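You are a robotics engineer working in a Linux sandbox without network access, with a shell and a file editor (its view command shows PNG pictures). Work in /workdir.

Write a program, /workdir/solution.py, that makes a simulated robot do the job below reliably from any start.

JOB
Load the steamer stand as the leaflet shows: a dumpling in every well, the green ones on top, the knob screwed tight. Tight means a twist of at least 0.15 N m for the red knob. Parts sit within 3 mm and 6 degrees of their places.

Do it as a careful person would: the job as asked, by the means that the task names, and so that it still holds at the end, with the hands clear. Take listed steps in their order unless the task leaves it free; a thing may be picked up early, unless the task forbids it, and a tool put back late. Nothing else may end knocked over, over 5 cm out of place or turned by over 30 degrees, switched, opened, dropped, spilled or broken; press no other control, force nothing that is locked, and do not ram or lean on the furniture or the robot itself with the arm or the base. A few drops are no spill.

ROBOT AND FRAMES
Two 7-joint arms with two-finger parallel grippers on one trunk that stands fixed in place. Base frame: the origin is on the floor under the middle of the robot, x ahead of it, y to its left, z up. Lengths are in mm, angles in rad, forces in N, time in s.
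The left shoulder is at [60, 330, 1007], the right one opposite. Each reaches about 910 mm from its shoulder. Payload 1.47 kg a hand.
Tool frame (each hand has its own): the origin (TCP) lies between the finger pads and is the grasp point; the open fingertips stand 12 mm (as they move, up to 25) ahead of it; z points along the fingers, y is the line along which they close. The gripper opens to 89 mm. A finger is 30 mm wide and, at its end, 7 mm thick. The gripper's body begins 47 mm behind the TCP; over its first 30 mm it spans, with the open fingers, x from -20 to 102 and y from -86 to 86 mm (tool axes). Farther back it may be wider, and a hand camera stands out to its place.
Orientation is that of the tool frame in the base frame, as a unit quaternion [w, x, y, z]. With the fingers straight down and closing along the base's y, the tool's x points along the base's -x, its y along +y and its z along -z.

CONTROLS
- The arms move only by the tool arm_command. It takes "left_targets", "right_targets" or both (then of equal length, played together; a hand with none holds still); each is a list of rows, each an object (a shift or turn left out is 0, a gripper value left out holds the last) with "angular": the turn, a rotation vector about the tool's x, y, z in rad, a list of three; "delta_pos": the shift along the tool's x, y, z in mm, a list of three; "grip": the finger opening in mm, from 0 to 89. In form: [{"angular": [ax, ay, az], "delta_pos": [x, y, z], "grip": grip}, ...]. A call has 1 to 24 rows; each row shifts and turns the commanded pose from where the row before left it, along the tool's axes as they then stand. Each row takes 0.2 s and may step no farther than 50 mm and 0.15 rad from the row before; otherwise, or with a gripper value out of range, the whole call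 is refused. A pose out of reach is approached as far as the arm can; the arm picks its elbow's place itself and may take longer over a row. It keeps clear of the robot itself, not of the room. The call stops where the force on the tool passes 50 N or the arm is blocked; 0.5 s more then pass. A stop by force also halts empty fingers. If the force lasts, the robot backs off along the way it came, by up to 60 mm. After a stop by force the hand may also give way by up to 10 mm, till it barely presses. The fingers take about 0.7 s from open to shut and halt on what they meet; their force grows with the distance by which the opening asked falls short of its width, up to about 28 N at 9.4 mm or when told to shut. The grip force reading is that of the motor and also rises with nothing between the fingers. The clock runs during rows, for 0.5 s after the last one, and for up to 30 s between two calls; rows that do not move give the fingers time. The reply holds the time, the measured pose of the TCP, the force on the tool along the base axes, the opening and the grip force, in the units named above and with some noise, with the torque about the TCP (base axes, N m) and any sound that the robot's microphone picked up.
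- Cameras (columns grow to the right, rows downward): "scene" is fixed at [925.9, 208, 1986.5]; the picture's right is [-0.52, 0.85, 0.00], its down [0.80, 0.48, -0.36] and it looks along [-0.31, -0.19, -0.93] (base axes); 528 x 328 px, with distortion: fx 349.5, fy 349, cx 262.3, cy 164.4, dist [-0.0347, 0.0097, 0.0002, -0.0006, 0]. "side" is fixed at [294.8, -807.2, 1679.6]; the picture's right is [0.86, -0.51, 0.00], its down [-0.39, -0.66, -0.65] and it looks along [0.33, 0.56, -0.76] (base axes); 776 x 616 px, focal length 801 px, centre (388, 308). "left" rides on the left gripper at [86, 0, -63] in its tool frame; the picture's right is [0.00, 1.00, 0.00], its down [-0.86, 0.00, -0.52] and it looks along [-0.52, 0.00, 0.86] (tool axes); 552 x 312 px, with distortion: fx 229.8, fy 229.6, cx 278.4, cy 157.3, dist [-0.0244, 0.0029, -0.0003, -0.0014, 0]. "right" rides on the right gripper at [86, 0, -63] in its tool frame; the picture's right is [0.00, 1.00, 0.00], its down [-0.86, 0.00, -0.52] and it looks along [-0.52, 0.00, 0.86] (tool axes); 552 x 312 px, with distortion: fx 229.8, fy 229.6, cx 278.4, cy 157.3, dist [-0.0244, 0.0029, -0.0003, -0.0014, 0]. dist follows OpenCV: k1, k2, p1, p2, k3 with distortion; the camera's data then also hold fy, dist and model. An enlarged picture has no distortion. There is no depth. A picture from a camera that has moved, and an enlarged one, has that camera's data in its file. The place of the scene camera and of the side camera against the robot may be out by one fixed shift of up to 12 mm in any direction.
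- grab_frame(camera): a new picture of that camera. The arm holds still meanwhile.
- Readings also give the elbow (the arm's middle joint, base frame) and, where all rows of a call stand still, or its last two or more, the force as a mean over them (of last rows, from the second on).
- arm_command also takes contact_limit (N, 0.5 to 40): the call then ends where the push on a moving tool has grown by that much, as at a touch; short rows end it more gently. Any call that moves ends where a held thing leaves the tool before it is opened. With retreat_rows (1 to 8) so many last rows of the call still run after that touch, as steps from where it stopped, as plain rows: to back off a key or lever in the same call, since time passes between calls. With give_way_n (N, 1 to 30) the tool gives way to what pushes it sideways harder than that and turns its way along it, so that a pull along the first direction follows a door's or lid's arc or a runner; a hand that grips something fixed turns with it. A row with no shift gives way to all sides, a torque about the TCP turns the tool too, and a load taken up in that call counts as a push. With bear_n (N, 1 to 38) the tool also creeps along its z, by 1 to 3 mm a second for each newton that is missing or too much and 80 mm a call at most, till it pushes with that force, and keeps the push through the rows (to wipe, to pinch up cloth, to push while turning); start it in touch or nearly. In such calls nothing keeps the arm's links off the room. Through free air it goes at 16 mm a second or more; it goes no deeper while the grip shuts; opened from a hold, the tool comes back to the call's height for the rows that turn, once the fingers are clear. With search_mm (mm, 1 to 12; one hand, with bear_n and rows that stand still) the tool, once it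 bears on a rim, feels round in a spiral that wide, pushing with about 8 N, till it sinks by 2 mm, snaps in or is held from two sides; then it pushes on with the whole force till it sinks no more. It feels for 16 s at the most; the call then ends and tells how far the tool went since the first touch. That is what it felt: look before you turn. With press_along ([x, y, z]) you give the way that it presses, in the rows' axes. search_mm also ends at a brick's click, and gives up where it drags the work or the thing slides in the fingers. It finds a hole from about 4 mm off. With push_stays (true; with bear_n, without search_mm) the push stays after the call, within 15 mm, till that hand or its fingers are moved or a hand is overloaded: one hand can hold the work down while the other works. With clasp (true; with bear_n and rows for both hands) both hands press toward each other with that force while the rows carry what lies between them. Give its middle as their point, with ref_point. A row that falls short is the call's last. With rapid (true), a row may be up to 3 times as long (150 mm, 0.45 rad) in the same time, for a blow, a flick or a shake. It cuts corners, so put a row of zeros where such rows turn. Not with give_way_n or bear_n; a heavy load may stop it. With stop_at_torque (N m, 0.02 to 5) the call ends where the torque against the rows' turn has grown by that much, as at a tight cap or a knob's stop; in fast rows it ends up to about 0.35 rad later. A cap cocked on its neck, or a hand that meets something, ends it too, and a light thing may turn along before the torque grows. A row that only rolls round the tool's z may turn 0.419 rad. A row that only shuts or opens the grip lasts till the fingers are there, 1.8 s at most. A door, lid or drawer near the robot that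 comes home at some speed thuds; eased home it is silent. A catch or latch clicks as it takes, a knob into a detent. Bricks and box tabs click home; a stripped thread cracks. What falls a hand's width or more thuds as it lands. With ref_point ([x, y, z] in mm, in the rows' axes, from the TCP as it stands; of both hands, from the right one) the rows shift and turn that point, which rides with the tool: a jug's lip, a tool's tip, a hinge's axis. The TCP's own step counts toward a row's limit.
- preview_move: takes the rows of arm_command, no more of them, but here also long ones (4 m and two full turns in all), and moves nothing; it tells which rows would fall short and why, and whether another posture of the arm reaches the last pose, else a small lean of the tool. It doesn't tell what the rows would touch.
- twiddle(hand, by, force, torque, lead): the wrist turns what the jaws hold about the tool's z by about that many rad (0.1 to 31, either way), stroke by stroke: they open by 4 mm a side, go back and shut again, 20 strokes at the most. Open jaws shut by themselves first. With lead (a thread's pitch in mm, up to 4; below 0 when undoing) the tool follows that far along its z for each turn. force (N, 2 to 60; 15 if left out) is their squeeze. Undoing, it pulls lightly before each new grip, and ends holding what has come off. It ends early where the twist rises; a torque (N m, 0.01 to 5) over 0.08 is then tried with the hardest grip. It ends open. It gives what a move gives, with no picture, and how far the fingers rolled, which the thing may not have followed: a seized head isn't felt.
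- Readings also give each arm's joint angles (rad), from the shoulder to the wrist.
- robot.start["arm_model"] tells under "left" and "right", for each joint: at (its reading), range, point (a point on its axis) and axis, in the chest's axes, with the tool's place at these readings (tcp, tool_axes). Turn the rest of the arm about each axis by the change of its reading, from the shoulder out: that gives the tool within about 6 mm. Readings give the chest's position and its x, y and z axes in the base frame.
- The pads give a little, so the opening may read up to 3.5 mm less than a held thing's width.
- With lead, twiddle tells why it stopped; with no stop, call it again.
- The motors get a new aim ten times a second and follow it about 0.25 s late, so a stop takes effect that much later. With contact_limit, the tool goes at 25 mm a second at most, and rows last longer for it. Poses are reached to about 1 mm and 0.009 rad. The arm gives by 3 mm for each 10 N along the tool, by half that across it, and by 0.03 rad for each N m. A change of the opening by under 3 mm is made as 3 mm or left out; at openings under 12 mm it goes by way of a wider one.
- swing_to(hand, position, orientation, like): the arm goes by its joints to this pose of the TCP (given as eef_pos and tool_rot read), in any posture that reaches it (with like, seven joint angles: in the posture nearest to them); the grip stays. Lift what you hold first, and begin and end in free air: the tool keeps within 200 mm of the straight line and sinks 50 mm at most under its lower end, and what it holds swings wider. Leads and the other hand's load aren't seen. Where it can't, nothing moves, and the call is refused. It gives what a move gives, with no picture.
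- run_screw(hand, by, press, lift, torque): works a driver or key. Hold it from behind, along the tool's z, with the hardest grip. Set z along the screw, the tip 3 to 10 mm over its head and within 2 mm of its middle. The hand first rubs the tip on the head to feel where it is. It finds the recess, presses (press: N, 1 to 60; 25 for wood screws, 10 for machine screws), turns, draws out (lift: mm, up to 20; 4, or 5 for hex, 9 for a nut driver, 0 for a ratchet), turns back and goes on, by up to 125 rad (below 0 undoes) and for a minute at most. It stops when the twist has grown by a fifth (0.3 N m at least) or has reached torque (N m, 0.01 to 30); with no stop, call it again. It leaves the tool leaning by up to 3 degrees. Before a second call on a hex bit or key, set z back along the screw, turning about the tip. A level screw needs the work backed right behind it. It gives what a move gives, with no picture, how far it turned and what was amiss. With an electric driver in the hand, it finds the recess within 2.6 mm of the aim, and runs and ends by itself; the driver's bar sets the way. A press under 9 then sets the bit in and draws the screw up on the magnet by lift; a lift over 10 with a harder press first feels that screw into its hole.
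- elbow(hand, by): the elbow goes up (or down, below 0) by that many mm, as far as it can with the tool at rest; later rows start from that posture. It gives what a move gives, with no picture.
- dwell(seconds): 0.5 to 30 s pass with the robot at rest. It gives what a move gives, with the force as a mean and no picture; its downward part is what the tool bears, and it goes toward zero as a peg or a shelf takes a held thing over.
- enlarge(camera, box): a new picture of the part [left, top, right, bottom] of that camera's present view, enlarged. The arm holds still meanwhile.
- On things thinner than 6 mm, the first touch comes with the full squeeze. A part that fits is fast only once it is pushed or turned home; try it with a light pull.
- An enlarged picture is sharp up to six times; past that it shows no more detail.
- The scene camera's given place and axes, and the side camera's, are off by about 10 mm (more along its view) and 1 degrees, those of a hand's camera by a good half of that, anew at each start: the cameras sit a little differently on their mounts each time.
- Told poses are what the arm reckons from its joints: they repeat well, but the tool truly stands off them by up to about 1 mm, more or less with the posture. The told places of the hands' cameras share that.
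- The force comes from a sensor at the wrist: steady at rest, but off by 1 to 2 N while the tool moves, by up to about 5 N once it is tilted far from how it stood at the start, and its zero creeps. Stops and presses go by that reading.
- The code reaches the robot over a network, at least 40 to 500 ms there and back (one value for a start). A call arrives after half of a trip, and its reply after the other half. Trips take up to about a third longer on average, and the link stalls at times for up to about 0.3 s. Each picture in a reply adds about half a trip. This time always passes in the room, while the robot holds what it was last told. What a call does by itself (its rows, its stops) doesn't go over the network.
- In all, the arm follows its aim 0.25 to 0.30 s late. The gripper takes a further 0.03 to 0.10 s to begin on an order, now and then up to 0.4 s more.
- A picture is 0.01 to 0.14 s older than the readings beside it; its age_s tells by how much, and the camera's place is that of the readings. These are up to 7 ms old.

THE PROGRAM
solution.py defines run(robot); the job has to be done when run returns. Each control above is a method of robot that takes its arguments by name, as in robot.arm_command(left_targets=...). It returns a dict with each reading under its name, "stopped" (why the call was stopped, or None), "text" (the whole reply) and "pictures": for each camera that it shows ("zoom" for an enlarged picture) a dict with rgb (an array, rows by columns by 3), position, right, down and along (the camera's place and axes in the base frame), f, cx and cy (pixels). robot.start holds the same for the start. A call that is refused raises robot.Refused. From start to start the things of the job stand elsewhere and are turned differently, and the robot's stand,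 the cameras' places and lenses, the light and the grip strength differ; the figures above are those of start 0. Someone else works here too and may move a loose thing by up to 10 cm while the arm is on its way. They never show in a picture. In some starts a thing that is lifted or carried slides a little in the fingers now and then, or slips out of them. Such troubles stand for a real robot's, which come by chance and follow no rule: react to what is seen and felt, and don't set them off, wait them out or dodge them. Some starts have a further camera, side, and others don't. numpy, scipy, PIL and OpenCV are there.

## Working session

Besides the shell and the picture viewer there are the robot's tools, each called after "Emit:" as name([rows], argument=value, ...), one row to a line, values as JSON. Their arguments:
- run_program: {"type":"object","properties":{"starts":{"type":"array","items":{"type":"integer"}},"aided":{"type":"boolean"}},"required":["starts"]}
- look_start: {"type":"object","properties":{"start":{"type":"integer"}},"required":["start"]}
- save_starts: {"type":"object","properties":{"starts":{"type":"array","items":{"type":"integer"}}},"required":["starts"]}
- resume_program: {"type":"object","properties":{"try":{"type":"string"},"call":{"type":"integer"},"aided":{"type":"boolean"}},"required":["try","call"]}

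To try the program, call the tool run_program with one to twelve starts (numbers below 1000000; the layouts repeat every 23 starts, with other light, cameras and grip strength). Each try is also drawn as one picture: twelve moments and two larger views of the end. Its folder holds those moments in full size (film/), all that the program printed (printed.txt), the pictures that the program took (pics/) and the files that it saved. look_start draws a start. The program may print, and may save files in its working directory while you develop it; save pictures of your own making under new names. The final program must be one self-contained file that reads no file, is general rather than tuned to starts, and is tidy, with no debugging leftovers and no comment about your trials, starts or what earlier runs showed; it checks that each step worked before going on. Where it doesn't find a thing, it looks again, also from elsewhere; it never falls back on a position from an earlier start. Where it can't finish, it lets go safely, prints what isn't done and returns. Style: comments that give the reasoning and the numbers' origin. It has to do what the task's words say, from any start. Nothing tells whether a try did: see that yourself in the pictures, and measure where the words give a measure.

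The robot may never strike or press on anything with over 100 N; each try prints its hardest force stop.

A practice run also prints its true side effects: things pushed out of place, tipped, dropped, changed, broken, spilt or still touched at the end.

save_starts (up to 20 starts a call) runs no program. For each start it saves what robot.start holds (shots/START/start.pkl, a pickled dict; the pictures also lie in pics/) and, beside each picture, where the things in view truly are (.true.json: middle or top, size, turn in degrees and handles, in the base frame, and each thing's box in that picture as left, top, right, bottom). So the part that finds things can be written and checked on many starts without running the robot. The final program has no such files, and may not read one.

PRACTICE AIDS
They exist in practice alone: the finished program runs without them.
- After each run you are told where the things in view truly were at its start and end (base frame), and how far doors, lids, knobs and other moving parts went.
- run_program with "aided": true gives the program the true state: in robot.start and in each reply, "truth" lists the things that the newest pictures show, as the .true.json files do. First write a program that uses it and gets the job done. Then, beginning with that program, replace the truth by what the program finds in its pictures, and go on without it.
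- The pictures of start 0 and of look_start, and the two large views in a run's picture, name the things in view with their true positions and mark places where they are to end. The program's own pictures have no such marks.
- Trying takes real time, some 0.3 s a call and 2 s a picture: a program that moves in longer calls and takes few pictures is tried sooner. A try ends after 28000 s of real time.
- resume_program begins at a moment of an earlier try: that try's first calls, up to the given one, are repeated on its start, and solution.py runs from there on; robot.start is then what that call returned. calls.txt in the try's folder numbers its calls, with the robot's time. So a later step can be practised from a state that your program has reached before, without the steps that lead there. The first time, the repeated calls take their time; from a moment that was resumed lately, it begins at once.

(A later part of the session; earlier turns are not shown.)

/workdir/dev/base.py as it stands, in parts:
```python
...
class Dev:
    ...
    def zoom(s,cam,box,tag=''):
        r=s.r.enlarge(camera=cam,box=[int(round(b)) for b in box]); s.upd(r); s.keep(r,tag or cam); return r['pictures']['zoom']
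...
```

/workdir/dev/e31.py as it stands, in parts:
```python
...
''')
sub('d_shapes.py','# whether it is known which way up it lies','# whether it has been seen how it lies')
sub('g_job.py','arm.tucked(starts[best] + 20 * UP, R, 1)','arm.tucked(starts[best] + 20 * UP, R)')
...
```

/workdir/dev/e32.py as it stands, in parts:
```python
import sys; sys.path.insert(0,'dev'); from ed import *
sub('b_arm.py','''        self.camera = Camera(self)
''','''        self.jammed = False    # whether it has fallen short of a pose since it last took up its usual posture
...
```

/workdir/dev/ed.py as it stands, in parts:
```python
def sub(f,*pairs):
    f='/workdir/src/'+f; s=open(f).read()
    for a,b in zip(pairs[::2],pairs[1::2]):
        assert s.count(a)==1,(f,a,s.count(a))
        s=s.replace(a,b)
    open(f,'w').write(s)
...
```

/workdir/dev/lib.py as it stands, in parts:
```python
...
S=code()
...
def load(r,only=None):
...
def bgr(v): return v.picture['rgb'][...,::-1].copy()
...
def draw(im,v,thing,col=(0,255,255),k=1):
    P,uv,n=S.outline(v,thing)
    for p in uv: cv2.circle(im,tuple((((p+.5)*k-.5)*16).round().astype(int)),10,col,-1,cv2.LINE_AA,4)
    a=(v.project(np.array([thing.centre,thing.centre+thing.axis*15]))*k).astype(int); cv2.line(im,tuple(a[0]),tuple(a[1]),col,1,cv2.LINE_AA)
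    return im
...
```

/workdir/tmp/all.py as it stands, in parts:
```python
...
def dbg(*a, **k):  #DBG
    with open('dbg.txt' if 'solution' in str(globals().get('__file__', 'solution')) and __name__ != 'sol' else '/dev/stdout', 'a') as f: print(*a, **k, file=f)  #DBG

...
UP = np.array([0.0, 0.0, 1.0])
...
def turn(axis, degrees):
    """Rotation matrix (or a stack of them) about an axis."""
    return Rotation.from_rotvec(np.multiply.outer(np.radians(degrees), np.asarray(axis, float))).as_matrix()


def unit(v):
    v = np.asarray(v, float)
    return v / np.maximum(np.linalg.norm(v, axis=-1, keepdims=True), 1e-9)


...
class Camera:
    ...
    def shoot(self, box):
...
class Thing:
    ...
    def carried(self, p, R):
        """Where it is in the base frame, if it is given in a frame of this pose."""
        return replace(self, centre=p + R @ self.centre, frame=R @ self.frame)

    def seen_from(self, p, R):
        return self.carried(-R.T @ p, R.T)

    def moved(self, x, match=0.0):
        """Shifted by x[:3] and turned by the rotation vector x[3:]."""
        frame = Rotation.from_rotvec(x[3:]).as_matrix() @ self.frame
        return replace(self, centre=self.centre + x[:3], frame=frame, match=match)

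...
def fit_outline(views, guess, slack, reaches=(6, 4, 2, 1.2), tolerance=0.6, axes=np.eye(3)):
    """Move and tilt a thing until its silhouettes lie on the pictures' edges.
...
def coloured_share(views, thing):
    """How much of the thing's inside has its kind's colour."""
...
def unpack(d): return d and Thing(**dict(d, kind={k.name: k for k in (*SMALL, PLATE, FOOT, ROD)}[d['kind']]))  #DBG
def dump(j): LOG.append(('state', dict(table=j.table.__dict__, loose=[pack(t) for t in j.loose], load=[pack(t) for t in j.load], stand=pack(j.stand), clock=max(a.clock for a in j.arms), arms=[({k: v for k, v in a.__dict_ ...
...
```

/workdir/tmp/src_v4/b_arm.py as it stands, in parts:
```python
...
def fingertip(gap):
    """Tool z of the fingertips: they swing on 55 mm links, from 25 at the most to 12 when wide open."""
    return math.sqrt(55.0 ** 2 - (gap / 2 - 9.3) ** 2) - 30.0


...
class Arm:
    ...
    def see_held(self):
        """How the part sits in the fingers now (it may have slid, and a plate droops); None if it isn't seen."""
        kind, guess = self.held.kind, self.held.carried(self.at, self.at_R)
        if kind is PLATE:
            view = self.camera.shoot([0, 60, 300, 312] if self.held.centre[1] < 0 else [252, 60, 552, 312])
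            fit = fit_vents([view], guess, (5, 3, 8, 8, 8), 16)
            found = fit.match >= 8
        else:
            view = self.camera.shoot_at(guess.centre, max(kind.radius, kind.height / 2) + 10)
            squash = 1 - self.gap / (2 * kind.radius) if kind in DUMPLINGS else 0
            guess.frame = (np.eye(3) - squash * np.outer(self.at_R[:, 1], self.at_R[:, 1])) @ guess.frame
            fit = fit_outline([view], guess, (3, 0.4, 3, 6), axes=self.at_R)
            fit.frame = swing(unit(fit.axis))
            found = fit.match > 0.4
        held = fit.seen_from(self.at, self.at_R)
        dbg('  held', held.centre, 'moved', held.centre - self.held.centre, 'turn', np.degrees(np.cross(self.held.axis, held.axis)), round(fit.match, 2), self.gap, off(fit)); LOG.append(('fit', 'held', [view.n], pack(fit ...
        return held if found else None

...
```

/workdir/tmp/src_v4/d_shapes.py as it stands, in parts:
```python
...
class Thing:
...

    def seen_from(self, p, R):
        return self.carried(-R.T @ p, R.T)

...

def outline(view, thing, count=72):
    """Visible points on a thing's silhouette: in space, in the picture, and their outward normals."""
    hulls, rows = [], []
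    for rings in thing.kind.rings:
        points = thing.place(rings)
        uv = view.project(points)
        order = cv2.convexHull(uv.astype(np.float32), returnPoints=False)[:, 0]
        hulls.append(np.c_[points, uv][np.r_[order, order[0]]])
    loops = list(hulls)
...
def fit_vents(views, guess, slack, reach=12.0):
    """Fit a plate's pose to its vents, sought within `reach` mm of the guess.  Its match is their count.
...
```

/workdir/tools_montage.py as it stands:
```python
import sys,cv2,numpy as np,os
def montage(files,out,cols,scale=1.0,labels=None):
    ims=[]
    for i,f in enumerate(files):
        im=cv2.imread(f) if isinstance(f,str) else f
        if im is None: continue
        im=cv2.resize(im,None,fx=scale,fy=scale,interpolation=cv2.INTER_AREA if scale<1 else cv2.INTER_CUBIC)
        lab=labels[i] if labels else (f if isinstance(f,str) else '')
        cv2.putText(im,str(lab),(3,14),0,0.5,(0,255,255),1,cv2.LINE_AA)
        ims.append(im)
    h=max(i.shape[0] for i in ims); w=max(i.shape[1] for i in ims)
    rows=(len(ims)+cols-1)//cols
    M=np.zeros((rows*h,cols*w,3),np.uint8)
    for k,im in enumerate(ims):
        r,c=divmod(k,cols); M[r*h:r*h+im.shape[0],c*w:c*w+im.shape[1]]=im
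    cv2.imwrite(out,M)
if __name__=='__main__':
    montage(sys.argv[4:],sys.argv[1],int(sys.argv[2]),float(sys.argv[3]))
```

```bash
cd /workdir && cat > dev/n3.py <<'EOF'
from lib import *
import re
np.set_printoptions(precision=1,suppress=True,linewidth=170)
ims=[];lab=[];tot=0
for d in sorted(glob.glob('/workdir/runs/03[3-9]*')+glob.glob('/workdir/runs/04*')):
    if not os.path.exists(d+'/log.pkl') or not os.path.exists(d+'/dbg.txt') or not glob.glob(d+'/pics/*zoom.png'): continue
    L=pickle.load(open(d+'/log.pkl','rb')); F=[e for e in L if e[:2]==('fit','held')]
    M=[m for m in (re.match(r'.*held \[(.*?)\] moved \[(.*?)\] turn \[(.*?)\] (\S+) (\S+)',l) for l in open(d+'/dbg.txt')) if m]
    if len(F)!=len(M): continue
    E=[(e,m) for e,m in zip(F,M) if e[3]['kind'] in('knob','short spacer','long spacer')]
    V,_=load(d,{e[2][0] for e,m in E})
    for e,m in E:
        if e[2][0]>=len(V): continue
        v=V[e[2][0]]; cam=v.camera; R=v.A@cam.axes.T; p=v.C-R@cam.place
        c,mv,t=[np.array(x.split(),float) for x in m.groups()[:3]]
        old=S.unpack(e[3]); h=old.seen_from(p,R).moved(np.r_[-mv,-np.radians(t)]); g=h.carried(p,R)
        fits=[S.fit_outline([v],g.carried(-s*S.UP,np.eye(3)),(3,.4,3,6),axes=R) for s in (0,4,8)]
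        b=max(fits,key=lambda f:f.match); tot+=1
        if b.match>fits[0].match+.01 and np.linalg.norm(b.centre-fits[0].centre)>.7 or b.match<.62:
            print(len(ims),d.split('/')[-1],old.kind.name,*[f"| {f.match:.2f} {R.T@(f.centre-g.centre)} {np.degrees(R.T@np.cross(g.axis,f.axis))[1]:.1f}" for f in fits], 'true', e[4] and R.T@(e[4]['centre']-g.centre))
            im=draw(draw(bgr(v),v,fits[0],(0,0,255)),v,b,(0,255,0)); ims.append(im[:,110:440]); lab.append(str(len(lab)))
print(tot); montage(ims[:30],'tmp/m1.png',6,1,lab[:30])
EOF
python3 dev/n3.py
```

```text
0 033_start13 long spacer | 0.89 [-0.3 -0.1  0.1] -0.5 | 0.90 [-1.2 -0.2  1.7] 0.1 | 0.75 [ 1.2 -0.2  4.3] -1.5 true [-0.4  0.  -0.2]
1 033_start13 knob | 0.58 [ 0.  -0.   3.3] 11.8 | 0.61 [-0.7  0.   4.3] 11.3 | 0.56 [-1.1  0.   4.8] 10.9 true None
2 033_start19 long spacer | 0.74 [ 2.8  0.1 -2.5] -4.2 | 0.93 [-0.   0.2  0.4] 0.2 | 0.46 [-2.   0.2  4.3] -0.6 true [-0.   0.1 -0.1]
3 033_start2 short spacer | 0.93 [-0.5 -0.2  0.1] 0.6 | 0.96 [-0.7 -0.2  0.4] 0.5 | 0.96 [-1.1 -0.2  0.8] 0.4 true None
4 033_start3 long spacer | 0.84 [ 0.7  0.1 -0.4] 1.0 | 0.86 [-0.1  0.2  0.2] 0.4 | 0.80 [-1.1  0.2  1.1] 0.5 true [-0.7 -0.1  0. ]
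5 033_start4 long spacer | 0.79 [ 1.7 -0.1 -1.3] -2.0 | 0.96 [-0.6 -0.2  0.6] -0.0 | 0.97 [-0.9 -0.2  0.9] 0.1 true [-0.1 -1.2  0.3]
6 033_start4 short spacer | 0.93 [-0.2 -0.2  0.3] 0.0 | 0.92 [-0.5 -0.2  0.6] -0.1 | 0.95 [-1.  -0.2  1. ] -0.4 true [-0.4  0.7  0. ]
7 033_start4 knob | 0.69 [-0.5 -0.1  1.1] 0.5 | 0.75 [-2.5 -0.   4.4] 0.3 | 0.73 [-3.1 -0.   5.3] 0.4 true None
8 033_start5 short spacer | 0.51 [ 1.8 -0.   2. ] -10.0 | 0.54 [-0.3 -0.1  3.6] -12.8 | 0.58 [-1.6 -0.1  4.6] -13.9 true [ 0.8 -0.3  0.5]
9 033_start5 knob | 0.77 [ 0.4 -0.2 -0. ] -1.5 | 0.83 [-0.6 -0.2  2.5] 5.8 | 0.89 [-0.7 -0.2  1.8] 1.2 true None
10 033_start7 short spacer | 0.82 [-0.4  0.   0.4] -0.7 | 0.87 [-0.8  0.   1.2] 0.3 | 0.53 [1.3 0.  1.5] -4.6 true [ 87.7  -0.8 128.2]
11 033_start7 long spacer | 0.75 [ 1.  -0.1 -1.3] -1.2 | 0.97 [-0.5 -0.1  0.1] 0.7 | 0.98 [-0.9 -0.1  0.5] 0.6 true [-0.7  0.2  0.1]
12 034_start0 short spacer | 0.88 [ 0.  -0.1  1.1] 0.6 | 0.88 [-0.3 -0.1  1.6] 0.4 | 0.92 [-0.6 -0.1  2.3] 1.4 true [-0.2 -0.   0.5]
13 034_start0 long spacer | 0.79 [ 2.  -0.1 -1.6] -3.3 | 0.86 [-0.1 -0.2  0.4] -0.1 | 0.98 [-0.4 -0.2  0.7] -0.3 true [ 0.6 -1.3  0.3]
14 034_start11 long spacer | 0.82 [ 0.3 -0.2 -0.1] -0.3 | 0.86 [-0.3 -0.2  0.4] 0.0 | 0.95 [-0.8 -0.2  0.8] 0.0 true [0.7 0.1 0.6]
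15 034_start11 short spacer | 0.81 [ 1.6 -0.1 -1.2] -3.8 | 0.95 [-0.4 -0.1  0.7] -0.1 | 0.96 [-0.8 -0.1  1.1] -0.2 true None
16 034_start21 long spacer | 0.70 [ 2.  -0.  -1.9] -2.6 | 0.92 [-0.4 -0.   0.3] 0.2 | 0.94 [-0.9 -0.   0.7] 0.2 true [-0.1 -0.3 -0.1]
17 034_start3 long spacer | 0.79 [ 1.1 -0.3 -1.1] -2.5 | 0.75 [ 1.2 -0.1 -1.3] -4.8 | 0.98 [-0.5 -0.3  0.3] 0.0 true [-1.  -1.  -0.1]
18 034_start6 short spacer | 0.89 [ 0.2  0.1 -0.4] -4.5 | 0.97 [-0.3  0.   1.4] 1.8 | 0.45 [2.1 0.  3.5] -2.6 true [-1.1 -0.4  0.2]
19 034_start6 long spacer | 0.79 [ 1.1 -0.2 -1.8] -1.0 | 0.98 [-0.4 -0.2 -0.5] 0.8 | 1.00 [-0.7 -0.2 -0.2] 0.9 true [-0.4 -0.9  0.1]
20 034_start6 short spacer | 0.52 [1.3 0.  2.4] 1.0 | 0.92 [-0.7  0.   0.4] -0.0 | 0.62 [-2.3  0.   5.4] -10.2 true None
21 034_start7 long spacer | 0.83 [ 0.9 -0.3 -1.4] -2.2 | 0.99 [-0.8 -0.3  0.1] -0.3 | 0.99 [-1.2 -0.3  0.5] -0.2 true [-0.8 -0.4 -0. ]
22 035_start101 long spacer | 0.87 [-1.1  0.1  1.9] 0.4 | 0.85 [-1.3  0.1  2.3] -0.3 | 0.91 [-1.5  0.4  2.7] -1.0 true [-0.  -0.2  0.1]
23 035_start101 long spacer | 0.74 [ 2.4 -0.  -2.5] -4.6 | 0.79 [ 0.2  0.  -0.1] -0.7 | 0.66 [-1.   0.   4.6] -6.3 true [-0.1  0.3  0.2]
24 035_start101 short spacer | 0.78 [ 2.5  0.1 -2.4] -6.9 | 0.87 [ 0.3  0.2 -0.2] -0.3 | 0.81 [ 0.2  0.1 -0.1] -2.3 true [ 0.7 -0.1 -0.3]
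25 035_start104 short spacer | 0.87 [ 0.  -0.   0.3] -0.3 | 0.89 [-0.3 -0.   1.1] 0.9 | 0.85 [-0.5 -0.   1.4] 1.3 true [-0.1 -0.   0.1]
26 035_start107 short spacer | 0.74 [ 0.2  0.2 -1. ] -3.0 | 0.94 [-0.7  0.3 -0.2] 0.2 | 0.93 [-1.   0.3  0.1] 0.1 true [-0.3  0.   0.6]
27 035_start93 short spacer | 0.77 [ 0.9  0.  -1.8] -6.2 | 0.85 [ 0.3  0.  -1.2] -7.2 | 0.62 [1.  0.1 1.7] -2.8 true [-0.5  0.3  0.1]
28 035_start93 short spacer | 0.76 [ 1.4  0.2 -0.7] -5.2 | 0.88 [-0.2  0.3  0.7] -0.1 | 0.92 [-0.7  0.3  1.2] -0.3 true None
29 036_start10 long spacer | 0.89 [-0.5 -0.2  0.5] -0.3 | 0.95 [-0.8 -0.2  0.8] -0.1 | 0.96 [-1.2 -0.2  1.2] -0.0 true [-0.2  0.5 -0.1]
30 036_start19 long spacer | 0.76 [ 1.9  0.  -1.8] -3.2 | 0.79 [ 0.4  0.1 -0.3] -1.1 | 0.68 [-0.6  0.1  5.5] -9.8 true [-0.  -0.  -0.3]
31 036_start19 short spacer | 0.74 [ 1.7  0.2 -1.6] -6.6 | 0.81 [ 1.1  0.2 -1.1] -5.8 | 0.71 [-0.3  0.2  0.3] -3.1 true [-0.6  0.4 -0.3]
32 036_start19 knob | 0.78 [-1.1  0.1  1.4] 5.6 | 0.79 [-1.5  0.1  2.1] 5.7 | 0.83 [-1.9  0.1  2.2] 3.5 true None
33 036_start2 short spacer | 0.86 [ 3.5  0.  -1.6] 2.3 | 0.89 [ 3.1 -0.  -0.7] 3.9 | 0.63 [ 0.7 -0.1  2.1] 1.8 true None
34 036_start21 long spacer | 0.89 [-0.1 -0.2 -0. ] 0.0 | 0.92 [-0.5 -0.1  0.3] 0.0 | 0.92 [-1.  -0.1  0.7] 0.1 true [-0.8  0.1 -0. ]
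35 036_start21 knob | 0.59 [-0.1  0.   2. ] 3.1 | 0.42 [ 0.7 -0.   5.5] 8.9 | 0.41 [-0.3 -0.1  6.2] 9.1 true None
36 036_start7 knob | 0.55 [-0.8 -0.2  1.9] 9.1 | 0.53 [-1.8 -0.2  3.2] 8.3 | 0.57 [-2.7 -0.2  4.5] 7.6 true None
37 036_start7 long spacer | 0.79 [ 1.6 -0.1 -2. ] -2.3 | 0.98 [-0.7 -0.1  0.2] 0.6 | 0.99 [-1.2 -0.1  0.6] 0.6 true [-1.2 -0.1 -0.2]
38 036_start9 long spacer | 0.83 [ 1.1  0.1 -0.7] -1.5 | 1.00 [ 0.3  0.2 -0. ] -0.1 | 1.00 [0.  0.2 0.2] -0.1 true [ 0.5 -0.3  0. ]
39 036_start9 short spacer | 0.73 [ 0.9 -0.2 -0.5] -4.3 | 0.77 [-0.4 -0.2  0.6] 0.1 | 0.93 [-0.8 -0.2  1. ] -0.3 true [-0.2  0.3 -0. ]
40 036_start96 long spacer | 0.81 [ 0.7 -0.  -0.3] 2.0 | 0.99 [-0.7 -0.1  0.3] 0.4 | 0.98 [-1.2 -0.1  0.9] 0.6 true [-0.9  0.6 -0.3]
41 038_start118 long spacer | 0.74 [ 2.3 -0.1 -2.5] -3.7 | 0.79 [-0.7 -0.1  0.4] -0.0 | 0.93 [-0.9 -0.1  0.7] 0.0 true [-0.1 -0.3 -0.2]
42 038_start120 knob | 0.79 [-2.2 -0.1  0.2] -6.2 | 0.81 [-4.  -0.1  1.9] -4.4 | 0.77 [-5.5 -0.2  3.4] -2.9 true None
43 038_start120 long spacer | 0.78 [ 2.3  0.  -2.3] -3.7 | 1.00 [ 0.  -0.1 -0.2] 0.0 | 0.61 [-1.2 -0.1  4.5] -6.9 true [-0.9 -0.1  0.5]
44 038_start126 long spacer | 0.71 [ 1.9 -0.1 -1.9] -2.4 | 0.96 [-0.3 -0.1  0.1] 0.3 | 0.96 [-0.6 -0.1  0.5] 0.3 true [-1.4 -0.6 -0.3]
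45 038_start128 long spacer | 0.69 [ 1.2  0.1 -1.5] -2.3 | 0.95 [ 0.   0.3 -0.5] 0.0 | 0.96 [-0.4  0.3  0. ] 0.1 true [-0.2  0.3  0.2]
46 038_start132 long spacer | 0.56 [ 2.  -0.1  0.6] -9.5 | 0.57 [ 0.9 -0.1  2.1] -9.0 | 0.54 [-0.8 -0.2  4.4] -8.0 true [0.4 1.  0.6]
47 038_start132 knob | 0.72 [-1.  -0.1  0.7] 1.1 | 0.78 [-2.5 -0.1  2.9] 1.6 | 0.74 [-3.3 -0.1  4. ] 1.3 true None
48 039_start137 long spacer | 0.00 [0. 0. 0.] 0.0 | 0.00 [-0. -0.  4.] 0.0 | 0.00 [-0. -0.  8.] 0.0 true [-0.   0.1  0. ]
49 039_start137 short spacer | 0.00 [0. 0. 0.] 0.0 | 0.00 [-0.7 -0.   3.9] 0.0 | 0.00 [-1.4 -0.   7.9] 0.0 true [-0.3 -0.  -0.4]
50 039_start137 knob | 0.00 [0. 0. 0.] 0.0 | 0.00 [-0.  0.  4.] 0.0 | 0.00 [-0.  0.  8.] 0.0 true None
51 041_start139 long spacer | 0.94 [-0.2 -0.1  0.5] -0.1 | 0.94 [-0.6 -0.1  1. ] 0.0 | 0.95 [-1.2 -0.1  1.5] 0.2 true [0.2 0.2 0.3]
52 041_start139 long spacer | 0.79 [ 1.2 -0.1 -1.5] -3.0 | 0.98 [-0.7 -0.1  0.5] 0.1 | 0.80 [-1.8 -0.1  1.6] 1.4 true [-0.2  0.7 -0.1]
53 041_start140 short spacer | 0.92 [-0.5 -0.2  0.7] 0.9 | 0.96 [-0.8 -0.2  1. ] 0.8 | 0.97 [-1.2 -0.2  1.4] 0.8 true None
54 041_start144 long spacer | 0.81 [ 1.   0.3 -1.8] -2.4 | 0.99 [-1.1  0.3  0.2] 0.0 | 0.95 [-1.4  0.2  0.5] 0.1 true [-0.3 -0.2 -0.4]
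55 041_start145 long spacer | 0.70 [ 2.4  0.1 -2.1] -3.1 | 0.73 [ 0.6  0.2 -0.6] -1.1 | 0.88 [-0.6  0.3  0.6] 0.6 true [-0.3 -0.2 -0.1]
56 041_start150 short spacer | 0.83 [0.1 0.1 0.4] 0.2 | 0.90 [-0.3  0.1  1.2] 1.0 | 0.83 [-0.6  0.1  1.7] 2.0 true [ 87.8   0.1 129.5]
57 041_start150 short spacer | 0.94 [ 0.4  0.1 -0. ] 0.2 | 0.94 [-0.   0.1  0.3] 0.2 | 0.95 [-0.5  0.1  0.8] 0.1 true [-0.  -0.1  0.1]
58 041_start150 knob | 0.59 [0.4 0.1 4.2] 14.0 | 0.40 [-0.3  0.1  4.7] 10.6 | 0.58 [-2.5  0.2  3.4] 2.0 true None
59 041_start150 knob | 0.39 [0.6 0.1 3.8] 11.9 | 0.39 [-0.1  0.1  5.2] 13.3 | 0.61 [-2.3  0.3  3.2] 1.8 true None
60 041_start156 short spacer | 0.57 [1.  0.  0.4] -2.4 | 0.65 [0.9 0.1 0.9] -3.7 | 0.72 [1.4 0.1 2.7] -2.6 true [-0.2 -0.4 -0.5]
61 041_start156 long spacer | 0.75 [ 2.1  0.  -2.8] -3.2 | 0.78 [ 0.8  0.  -1.5] -1.8 | 0.62 [-1.4 -0.   4. ] -6.1 true [-0.1  0.7  0. ]
62 041_start157 long spacer | 0.79 [ 1.5 -0.1 -1.7] -2.8 | 0.99 [-0.2 -0.1  0. ] 0.1 | 0.65 [-0.7  0.   5.1] -9.7 true [-0.9  0.3  0.4]
63 041_start157 knob | 0.84 [-0.6  0.1  1.4] 6.0 | 0.90 [-0.8  0.1  0.5] 0.0 | 0.83 [-1.6  0.1  3. ] 6.6 true None
64 048_start203 knob | 0.75 [-2.1  0.   1.5] -4.5 | 0.73 [-3.3  0.1  2.6] -3.2 | 0.76 [-4.7  0.3  4.1] -1.7 true None
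65 049_start203 knob | 0.81 [-1.6  0.   0.7] -4.1 | 0.82 [-3.3  0.1  2.5] -2.2 | 0.80 [-4.7  0.3  4. ] -0.6 true None
66 049_start205 long spacer | 0.84 [0.8 0.  0.1] 1.1 | 0.92 [-0.4  0.2  0.7] -0.0 | 0.95 [-1.2  0.2  1.6] 0.4 true None
67 049_start205 long spacer | 0.79 [ 2.5  0.1 -1.5] -3.0 | 0.88 [-0.4  0.2  1.2] 0.1 | 0.96 [-0.7  0.2  1.5] 0.1 true None
68 049_start206 long spacer | 0.82 [ 2.2 -0.2 -1.5] -3.0 | 0.98 [-0.2 -0.2  0.5] 0.3 | 0.54 [-1.6 -0.1  5.9] -8.2 true None
69 049_start206 short spacer | 0.84 [-0.7  0.2  0.2] -0.7 | 0.93 [-1.3  0.2  0.7] 0.3 | 0.95 [-1.7  0.2  1.1] 0.2 true None
70 049_start207 long spacer | 0.90 [-1.1 -0.   1.3] 0.2 | 0.92 [-1.3 -0.   1.7] -0.9 | 0.92 [-1.6 -0.   2.3] -1.8 true None
71 049_start207 long spacer | 0.77 [ 1.5  0.  -1.8] -3.0 | 0.98 [-0.3 -0.  -0.2] -0.0 | 0.98 [-0.6 -0.   0.1] -0.0 true None
72 049_start208 long spacer | 0.81 [ 2.6  0.  -3.1] -4.3 | 1.00 [-0.2  0.1 -0.4] 0.0 | 0.59 [-1.   0.1  5.1] -9.0 true None
73 049_start209 long spacer | 0.85 [-0.7 -0.1  1.4] 0.3 | 0.89 [-1.4 -0.1  2.6] 0.6 | 0.73 [ 1.1 -0.   4.7] -1.3 true None
74 049_start210 long spacer | 0.80 [ 2.1  0.2 -2.3] -4.3 | 0.99 [-0.3  0.1 -0.1] 0.0 | 0.99 [-0.5  0.1  0.1] 0.0 true None
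75 049_start211 short spacer | 0.79 [-0.1  0.2  0.7] 2.0 | 0.72 [-0.9  0.3  2.3] 4.3 | 0.87 [-1.2  0.4  2.9] 5.9 true None
76 049_start212 knob | 0.79 [-2.4 -0.1  0.5] -6.0 | 0.82 [-3.9 -0.1  1.7] -5.1 | 0.79 [-5.9  0.   3.4] -3.2 true None
77 049_start212 long spacer | 0.71 [ 0.7  0.2 -0.5] -2.4 | 0.97 [-0.6  0.3  0.6] 0.1 | 0.53 [-1.7  0.1  5.7] -8.2 true None
78 049_start213 long spacer | 0.74 [ 1.2 -0.1 -1. ] -1.4 | 0.87 [ 0.  -0.1  0. ] -0.0 | 0.98 [-0.4 -0.1  0.4] 0.1 true None
79 049_start213 short spacer | 0.74 [ 2.1 -0.2 -2.3] -5.8 | 0.82 [ 0.1 -0.1 -0.6] -1.6 | 0.95 [-1.  -0.1  0.3] 0.1 true None
430
```

View /workdir/tmp/m1.png

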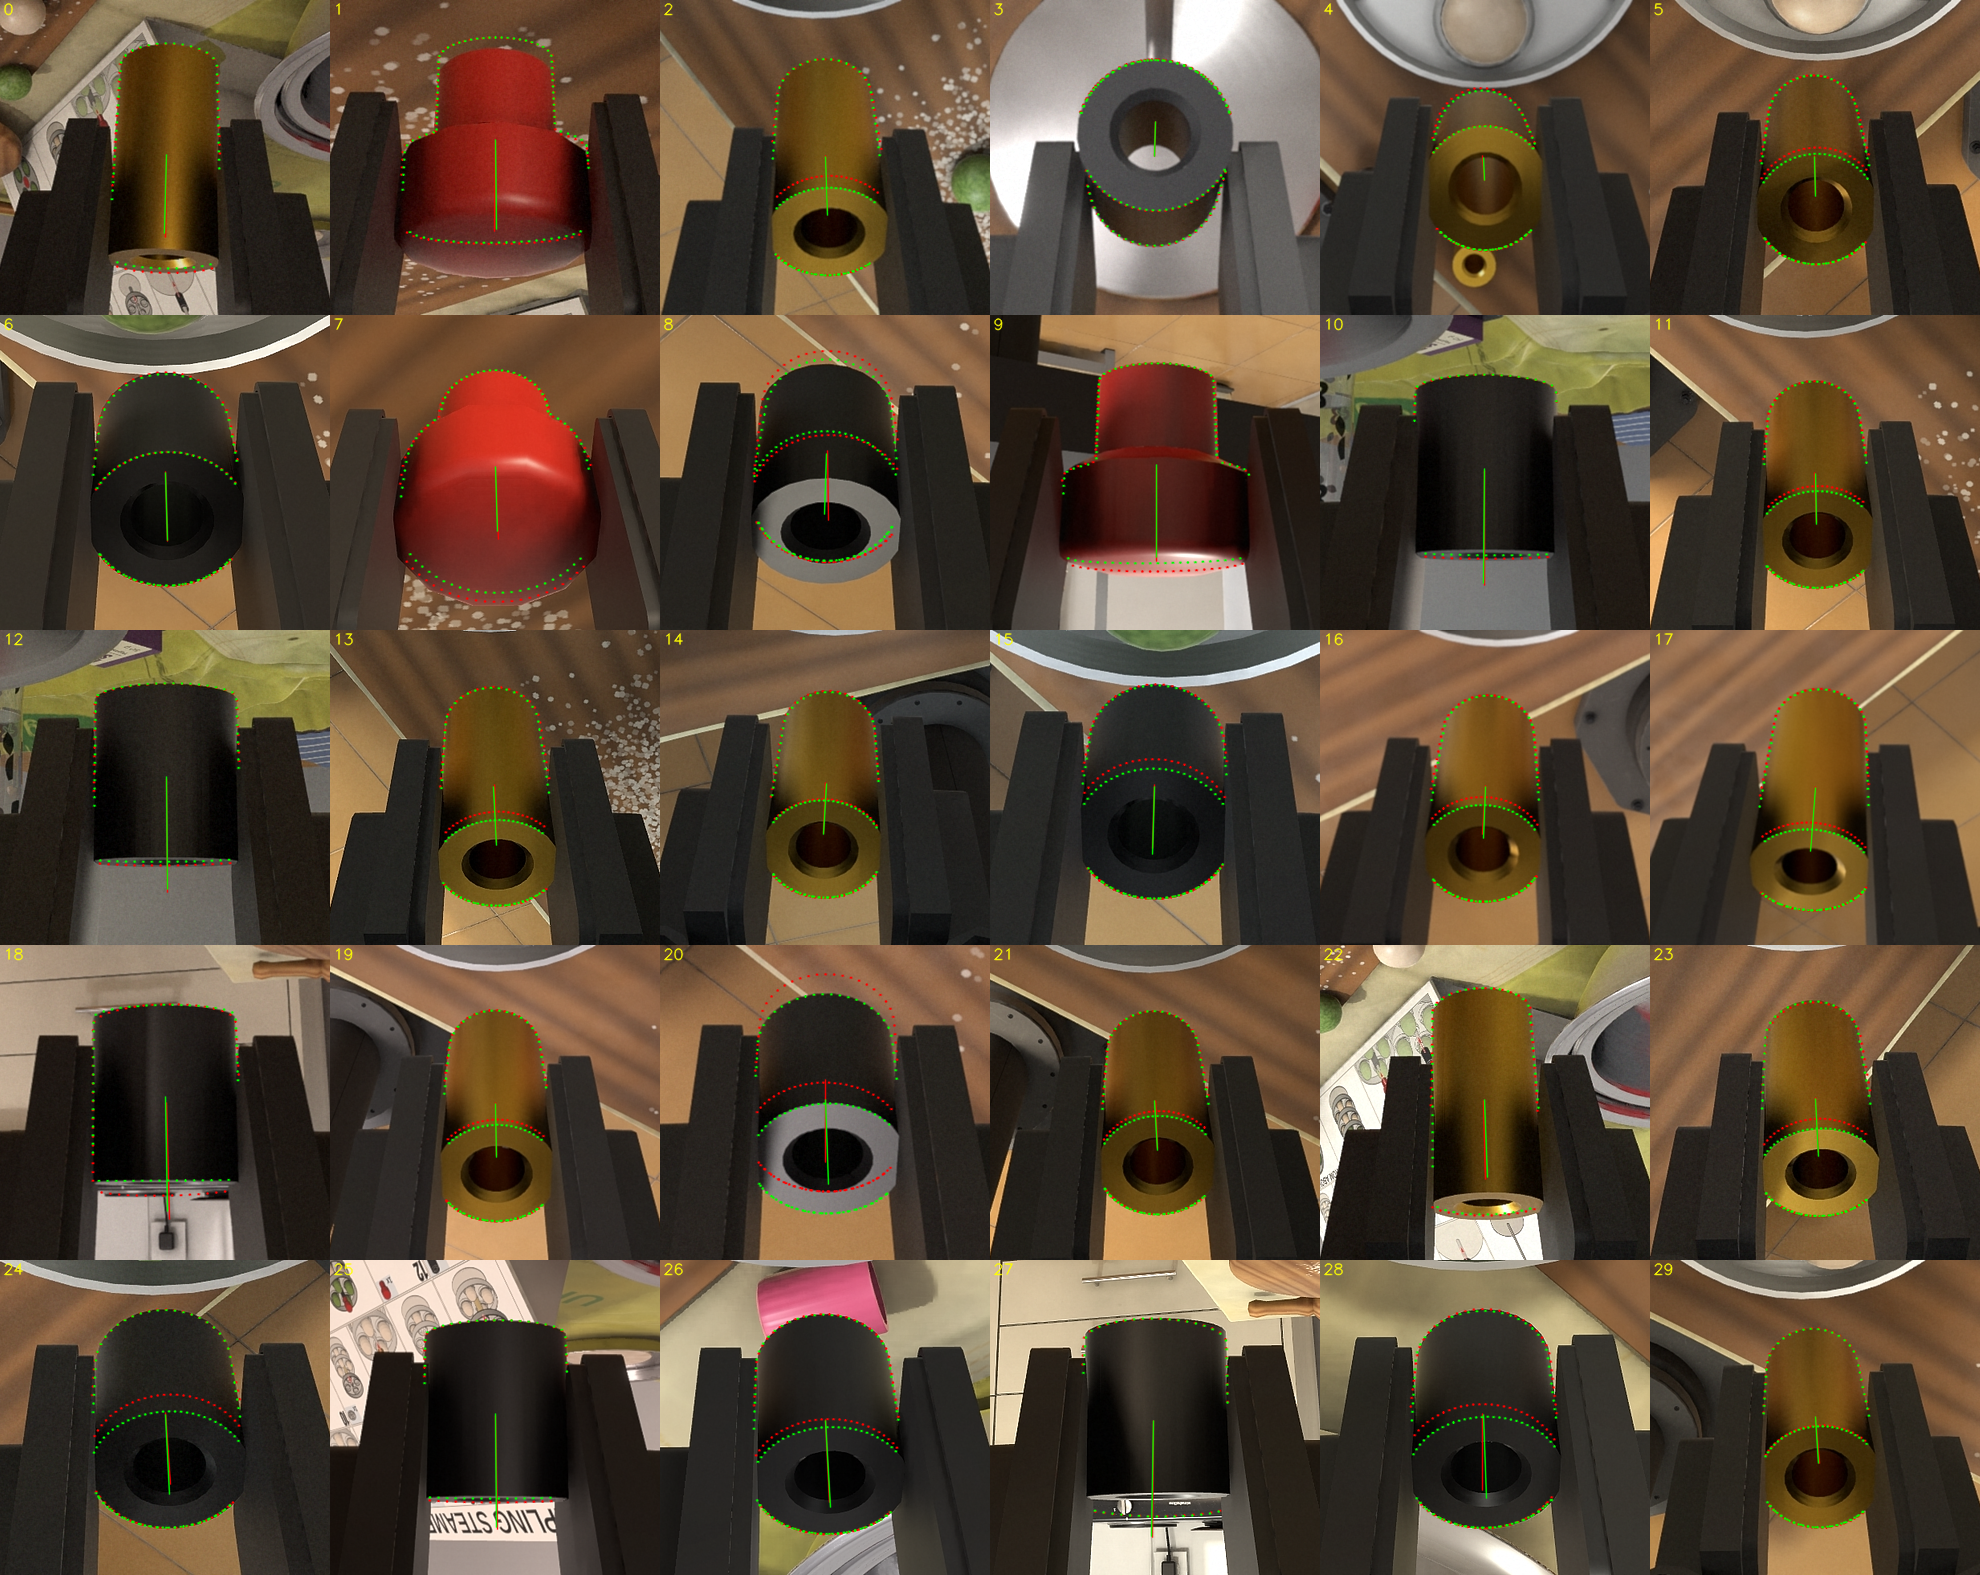

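```bash
cd /workdir && cat > dev/n4.py <<'EOF'
from lib import *
import re
np.set_printoptions(precision=1,suppress=True,linewidth=170)
out=[]
for d in sorted(glob.glob('/workdir/runs/03[1-8]*')+glob.glob('/workdir/runs/04*')):
    if not os.path.exists(d+'/log.pkl') or not os.path.exists(d+'/dbg.txt') or not glob.glob(d+'/pics/*zoom.png'): continue
    L=pickle.load(open(d+'/log.pkl','rb')); F=[e for e in L if e[:2]==('fit','held')]
    M=[m for m in (re.match(r'.*held \[(.*?)\] moved \[(.*?)\] turn \[(.*?)\] (\S+) (\S+)',l) for l in open(d+'/dbg.txt')) if m]
    if len(F)!=len(M): continue
    E=[(e,m) for e,m in zip(F,M) if e[3]['kind']!='plate']
    V,_=load(d,{e[2][0] for e,m in E})
    for e,m in E:
        if e[2][0]>=len(V): continue
        v=V[e[2][0]]; cam=v.camera; R=v.A@cam.axes.T; p=v.C-R@cam.place
        c,mv,t=[np.array(x.split(),float) for x in m.groups()[:3]]
        old=S.unpack(e[3]); h=old.seen_from(p,R).moved(np.r_[-mv,-np.radians(t)]); g=h.carried(p,R)
        if g.kind in S.DUMPLINGS: g.frame=(np.eye(3)-(1-float(m[5])/2/g.kind.radius)*np.outer(R[:,1],R[:,1]))@g.frame
        fits=[S.fit_outline([v],g.carried(-s*S.UP,np.eye(3)),(3,.4,3,6),r,axes=R) for s,r in ((0,(6,4,2,1.2)),(0,(2,1.2,1.2)),(3,(2,1.2,1.2)),(6,(2,1.2,1.2)),(9,(2,1.2,1.2)))]
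        foot=lambda f:f.centre-S.unit(f.axis)*f.kind.height/2*(g.kind not in S.DUMPLINGS)
        out.append(dict(d=d.split('/')[-1],n=e[2][0],kind=g.kind.name,m=np.array([f.match for f in fits]),foot=np.array([foot(f)-foot(g) for f in fits]),c=np.array([f.centre-g.centre for f in fits]),t=np.array([np.degrees(R.T@np.cross(g.axis,f.axis))[1] for f in fits]),true=None if len(e)<5 or not e[4] else e[4]['centre']-g.centre,col=[S.coloured_share([v],f) for f in fits]))
pickle.dump(out,open('tmp/held.pkl','wb'))
EOF
time python3 dev/n4.py; cat > dev/n5.py <<'EOF'
import pickle,numpy as np
np.set_printoptions(precision=2,suppress=True,linewidth=190)
O=pickle.load(open('/workdir/tmp/held.pkl','rb'))
for k in 'spacer','knob','dumpling':
    E=[o for o in O if k in o['kind'] and o['m'].max()>.4]; print(k,len(E),'old found',sum(o['m'][0]>.4 for o in E))
    for name,pen in (('old',[0,9,9,9,9]),('narrow',[9,0,9,9,9]),('p.05',[.05,0,.05,.05,.05]),('p.12',[.12,0,.12,.12,.12]),('p.2',[.2,0,.2,.2,.2])):
        I=[np.argmax(o['m']-pen) for o in E]
        f=[np.hypot(*o['foot'][i][:2]) for o,i in zip(E,I)]; t=[abs(o['t'][i]) for o,i in zip(E,I)]
        tr=[np.linalg.norm(o['c'][i]-o['true']) for o,i in zip(E,I) if o['true'] is not None and np.linalg.norm(o['true'])<12] or [0]
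        q=[50,90,97,99,100]; print('  ',name,'foot',np.percentile(f,q),'tilt',np.percentile(t,q),'err',np.percentile(tr,q),np.bincount(I,minlength=5))
for o in O:
    i=np.argmax(o['m']-[.12,0,.12,.12,.12])
    if (i!=1 and 'dump' not in o['kind']) or (o['true'] is not None and 2.5<np.linalg.norm(o['true'])<12): print(o['d'],o['n'],o['kind'],o['m'],i,o['c'][i],round(o['t'][i],1),o['true'])
EOF
python3 dev/n5.py
```

```text
spacer 271 old found 271
   old foot [0.56 1.16 1.5  1.65 1.86] tilt [ 0.58  3.83  6.22  7.53 10.  ] err [1.35 2.87 3.66 4.16 5.69] [271   0   0   0   0]
   narrow foot [0.44 0.9  1.34 1.57 1.86] tilt [0.28 1.29 2.5  4.17 7.  ] err [0.87 1.72 2.53 3.15 3.47] [  0 271   0   0   0]
   p.05 foot [0.44 0.92 1.34 1.57 1.86] tilt [0.28 1.3  2.76 4.17 7.03] err [0.89 1.84 2.53 3.15 3.47] [  6 264   1   0   0]
   p.12 foot [0.44 0.9  1.34 1.57 1.86] tilt [0.28 1.19 2.3  3.63 6.43] err [0.87 1.68 2.53 3.15 3.47] [  0 270   1   0   0]
   p.2 foot [0.44 0.9  1.34 1.57 1.86] tilt [0.28 1.29 2.5  4.17 7.  ] err [0.87 1.72 2.53 3.15 3.47] [  0 271   0   0   0]
knob 156 old found 155
   old foot [0.43 0.91 1.73 2.56 7.62] tilt [ 0.59  3.67  7.53 11.89 14.04] err [0.84 1.18 1.24 1.25 1.26] [156   0   0   0   0]
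   narrow foot [0.43 0.82 1.38 1.69 5.94] tilt [0.57 1.71 4.91 6.62 8.35] err [0.84 1.16 1.21 1.23 1.24] [  0 156   0   0   0]
   p.05 foot [0.43 0.84 1.38 1.69 4.34] tilt [0.56 1.61 4.91 6.37 8.35] err [0.84 1.16 1.21 1.23 1.24] [  2 152   1   1   0]
   p.12 foot [0.43 0.84 1.38 1.69 5.94] tilt [0.56 1.61 4.49 6.62 8.35] err [0.84 1.16 1.21 1.23 1.24] [  1 154   1   0   0]
   p.2 foot [0.43 0.84 1.38 1.69 5.94] tilt [0.56 1.61 4.49 6.62 8.35] err [0.84 1.16 1.21 1.23 1.24] [  0 155   1   0   0]
dumpling 951 old found 943
   old foot [0.46 1.07 1.45 2.31 6.62] tilt [0.56 1.59 2.3  2.73 6.83] err [1.16 2.04 2.68 2.96 5.45] [951   0   0   0   0]
   narrow foot [0.45 1.02 1.38 2.19 3.85] tilt [0.55 1.52 2.07 2.43 5.19] err [1.15 2.01 2.65 3.11 5.85] [  0 951   0   0   0]
   p.05 foot [0.47 1.05 1.46 2.76 6.62] tilt [0.55 1.51 2.07 2.43 5.19] err [1.16 2.03 2.72 3.54 7.25] [ 68 875   3   3   2]
   p.12 foot [0.45 1.03 1.4  2.28 6.62] tilt [0.55 1.54 2.08 2.48 5.19] err [1.15 2.01 2.65 3.15 5.3 ] [ 13 937   1   0   0]
   p.2 foot [0.45 1.03 1.4  2.28 6.62] tilt [0.55 1.53 2.08 2.48 5.19] err [1.15 2.   2.65 3.15 5.3 ] [  4 946   1   0   0]
033_start19 209 knob [0.81 0.7  0.91 0.57 0.56] 2 [-0.66 -0.82  0.01] -0.3 None
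033_start21 433 wheat dumpling [0.61 0.61 0.6  0.11 0.15] 1 [-0.21  0.92 -0.49] -1.0 [ 0.22  0.48 -5.38]
033_start21 441 wheat dumpling [0.62 0.62 0.59 0.13 0.23] 1 [ 0.14  0.   -0.75] 0.6 [-0.74 -0.62 -2.48]
034_start21 105 wheat dumpling [0.77 0.78 0.77 0.44 0.43] 1 [-0.05  0.3  -0.29] 0.2 [ 0.17 -1.24 -2.26]
034_start21 109 wheat dumpling [0.39 0.4  0.39 0.36 0.33] 1 [ 0.04 -0.13 -0.23] 0.6 [ 2.19 -3.91 -0.82]
034_start6 194 green dumpling [0.64 0.86 0.84 0.47 0.5 ] 1 [ 2.41 -1.63 -1.22] -1.7 [ 2.09 -1.55 -0.56]
034_start6 195 green dumpling [0.75 0.91 0.92 0.33 0.57] 1 [ 2.32 -1.53 -1.17] -1.9 [ 2.49 -0.75 -0.65]
034_start6 196 green dumpling [0.85 0.84 0.91 0.93 0.87] 1 [-0.51  0.75 -2.61] -2.1 [ 0.03  0.55 -3.49]
035_start113 103 wheat dumpling [0.73 0.71 0.65 0.56 0.3 ] 1 [-0.08 -0.06 -0.93] 0.3 [-0.18 -1.38 -2.33]
035_start93 37 short spacer [0.77 0.85 0.98 0.56 0.61] 2 [-0.01 -0.7  -0.62] 0.7 [ 0.2  -0.55  0.27]
035_start93 137 long spacer [0.87 0.97 0.84 0.78 0.65] 1 [ 0.09 -0.78 -2.17] 0.6 [-0.36 -1.34 -3.3 ]
036_start19 171 wheat dumpling [0.58 0.58 0.48 0.11 0.18] 1 [-0.12 -1.26 -0.44] 0.3 [-1.03  0.37 -2.46]
036_start6 170 knob [0.98 0.82 0.64 0.63 0.35] 0 [0.16 0.36 1.16] 0.6 [ -10.94    1.02 -137.54]
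036_start96 203 wheat dumpling [0.43 0.2  0.21 0.19 0.11] 0 [-4.62  4.74 -2.6 ] -3.0 [-4.3   4.86  0.68]
036_start96 235 wheat dumpling [0.56 0.53 0.35 0.25 0.27] 1 [ 0.79 -0.    1.44] 0.7 [ 1.2   0.01 -3.85]
038_start115 92 wheat dumpling [0.88 0.87 0.13 0.16 0.17] 1 [-1.52  1.56  0.38] -0.2 [-1.24  2.06 -0.91]
038_start115 97 long spacer [0.83 1.   0.72 0.67 0.58] 1 [ 0.47 -0.12 -0.06] 0.2 [ 1.64 -2.1  -0.07]
038_start132 47 wheat dumpling [0.93 0.93 0.5  0.39 0.16] 1 [-0.04 -0.86  2.56] -0.5 [ 0.52 -2.49  0.28]
038_start137 131 wheat dumpling [0.78 0.89 0.61 0.12 0.12] 1 [-3.19  1.8  -2.12] 1.8 [-4.15  2.72 -3.12]
038_start137 180 wheat dumpling [0.51 0.13 0.16 0.21 0.22] 0 [-2.53  1.99  0.55] 0.7 [-3.97  3.43 -1.93]
038_start137 215 wheat dumpling [0.68 0.69 0.68 0.62 0.56] 1 [ 0.64 -0.68 -0.83] -0.5 [ 0.34 -0.06 -2.5 ]
041_start139 122 green dumpling [0.7  0.7  0.73 0.46 0.36] 1 [-1.04  1.87  2.  ] -0.5 [1.27 0.48 2.86]
041_start146 176 wheat dumpling [0.52 0.52 0.53 0.16 0.21] 1 [ 1.9  -1.12 -0.49] -1.7 [ 3.15 -0.97 -0.5 ]
041_start148 175 long spacer [1.   0.99 0.99 0.98 0.97] 1 [ 0.04 -0.08 -2.74] 2.8 [-0.2   0.52 -2.75]
041_start156 73 long spacer [0.88 0.92 0.93 0.6  0.52] 1 [-0.58 -0.68 -1.43] 2.3 [-0.85 -2.04 -2.38]
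041_start156 96 wheat dumpling [0.59 0.59 0.57 0.36 0.31] 1 [ 0.33  0.1  -0.36] 0.1 [ 0.05 -2.51 -2.82]
042_start21 64 knob [0.96 0.96 0.96 0.94 0.7 ] 1 [ 0.68  0.52 -3.48] -3.3 [ 0.84  0.72 -2.79]
real	1m14.768s
user	1m10.921s
sys	0m0.706s
```

```bash
cd /workdir && python3 - <<'EOF'
import sys; sys.path.insert(0,'dev')
from ed import *
sub('b_arm.py','''            view = self.camera.shoot([0, 60, 300, 312] if self.held.centre[1] < 0 else [252, 60, 552, 312])
            fit = fit_vents([view], guess, (5, 3, 8, 8, 8), 16)
            found = fit.match >= 8
''','''            side, hinge = np.sign(self.held.centre[1]), self.at + fingertip(self.gap) * self.at_R[:, 2]
            view = self.camera.shoot([0, 60, 300, 312] if side < 0 else [252, 60, 552, 312])
            # It hinges about the fingertips, and a search spans 8 degrees either way.
            fit = best_match(fit_vents([view], guess.carried(hinge - R @ hinge, R), (5, 3, 8, 8, 8), 16)
                             for R in turn(side * self.at_R[:, 0], (0, 8, 16, 24, 32)))
            found = fit.match >= 10
''')
sub('b_arm.py','''            fit = fit_outline([view], guess, (3, 0.4, 3, 6), axes=self.at_R)
            fit.frame''','''            fit, *others = (fit_outline([view], guess.shifted(-slide * UP), (3, 0.4, 3, 6), reaches, axes=self.at_R)
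                            for slide, reaches in [*product((0, 4, 8), [(2, 1.2, 1.2)]), (0, (6, 4, 2, 1.2))])
            if best_match(others).match > fit.match + 0.12:       # a highlight or an end face can match nearly as well
                fit = best_match(others)
            fit.frame''')
sub('d_shapes.py','''    def seen_from(self, p, R):''','''    def shifted(self, shift):
        return replace(self, centre=self.centre + shift)

    def seen_from(self, p, R):''')
sub('d_shapes.py','''def outline(view, thing, count=72):''','''def best_match(fits):
    return max(fits, key=lambda fit: fit.match)


def outline(view, thing, count=72):''')
EOF
grep -n "key=lambda fit: fit.match\|np.eye(3))" src/*.py | grep -v "^src/d_shapes.py.*def \|return max(fits"
```

```text
src/e_scene.py:47:    upright = max((each(fit, (1, 1, 0.3, 0.1)) for fit in fits), key=lambda fit: fit.match)
src/e_scene.py:58:    best = max(fits, key=lambda fit: fit.match)
src/e_scene.py:122:                       for yaw in range(0, 90, 15)), key=lambda fit: fit.match)
src/g_job.py:207:                    fit = max(fits, key=lambda fit: fit.match)
src/g_job.py:478:                moved = [t.carried(shift, np.eye(3)) for t in (self.stand, *self.load)]
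src/g_job.py:638:                  key=lambda fit: fit.match)
src/g_job.py:650:        fit = max((fit_outline([view], guess.carried(shift, np.eye(3)), (2, 2, 0.2, 0.2), (1.2, 0.8), 0.4)
src/g_job.py:651:                   for shift in (np.zeros(3), *ring(1.5, 6), *ring(3, 12))), key=lambda fit: fit.match)
```

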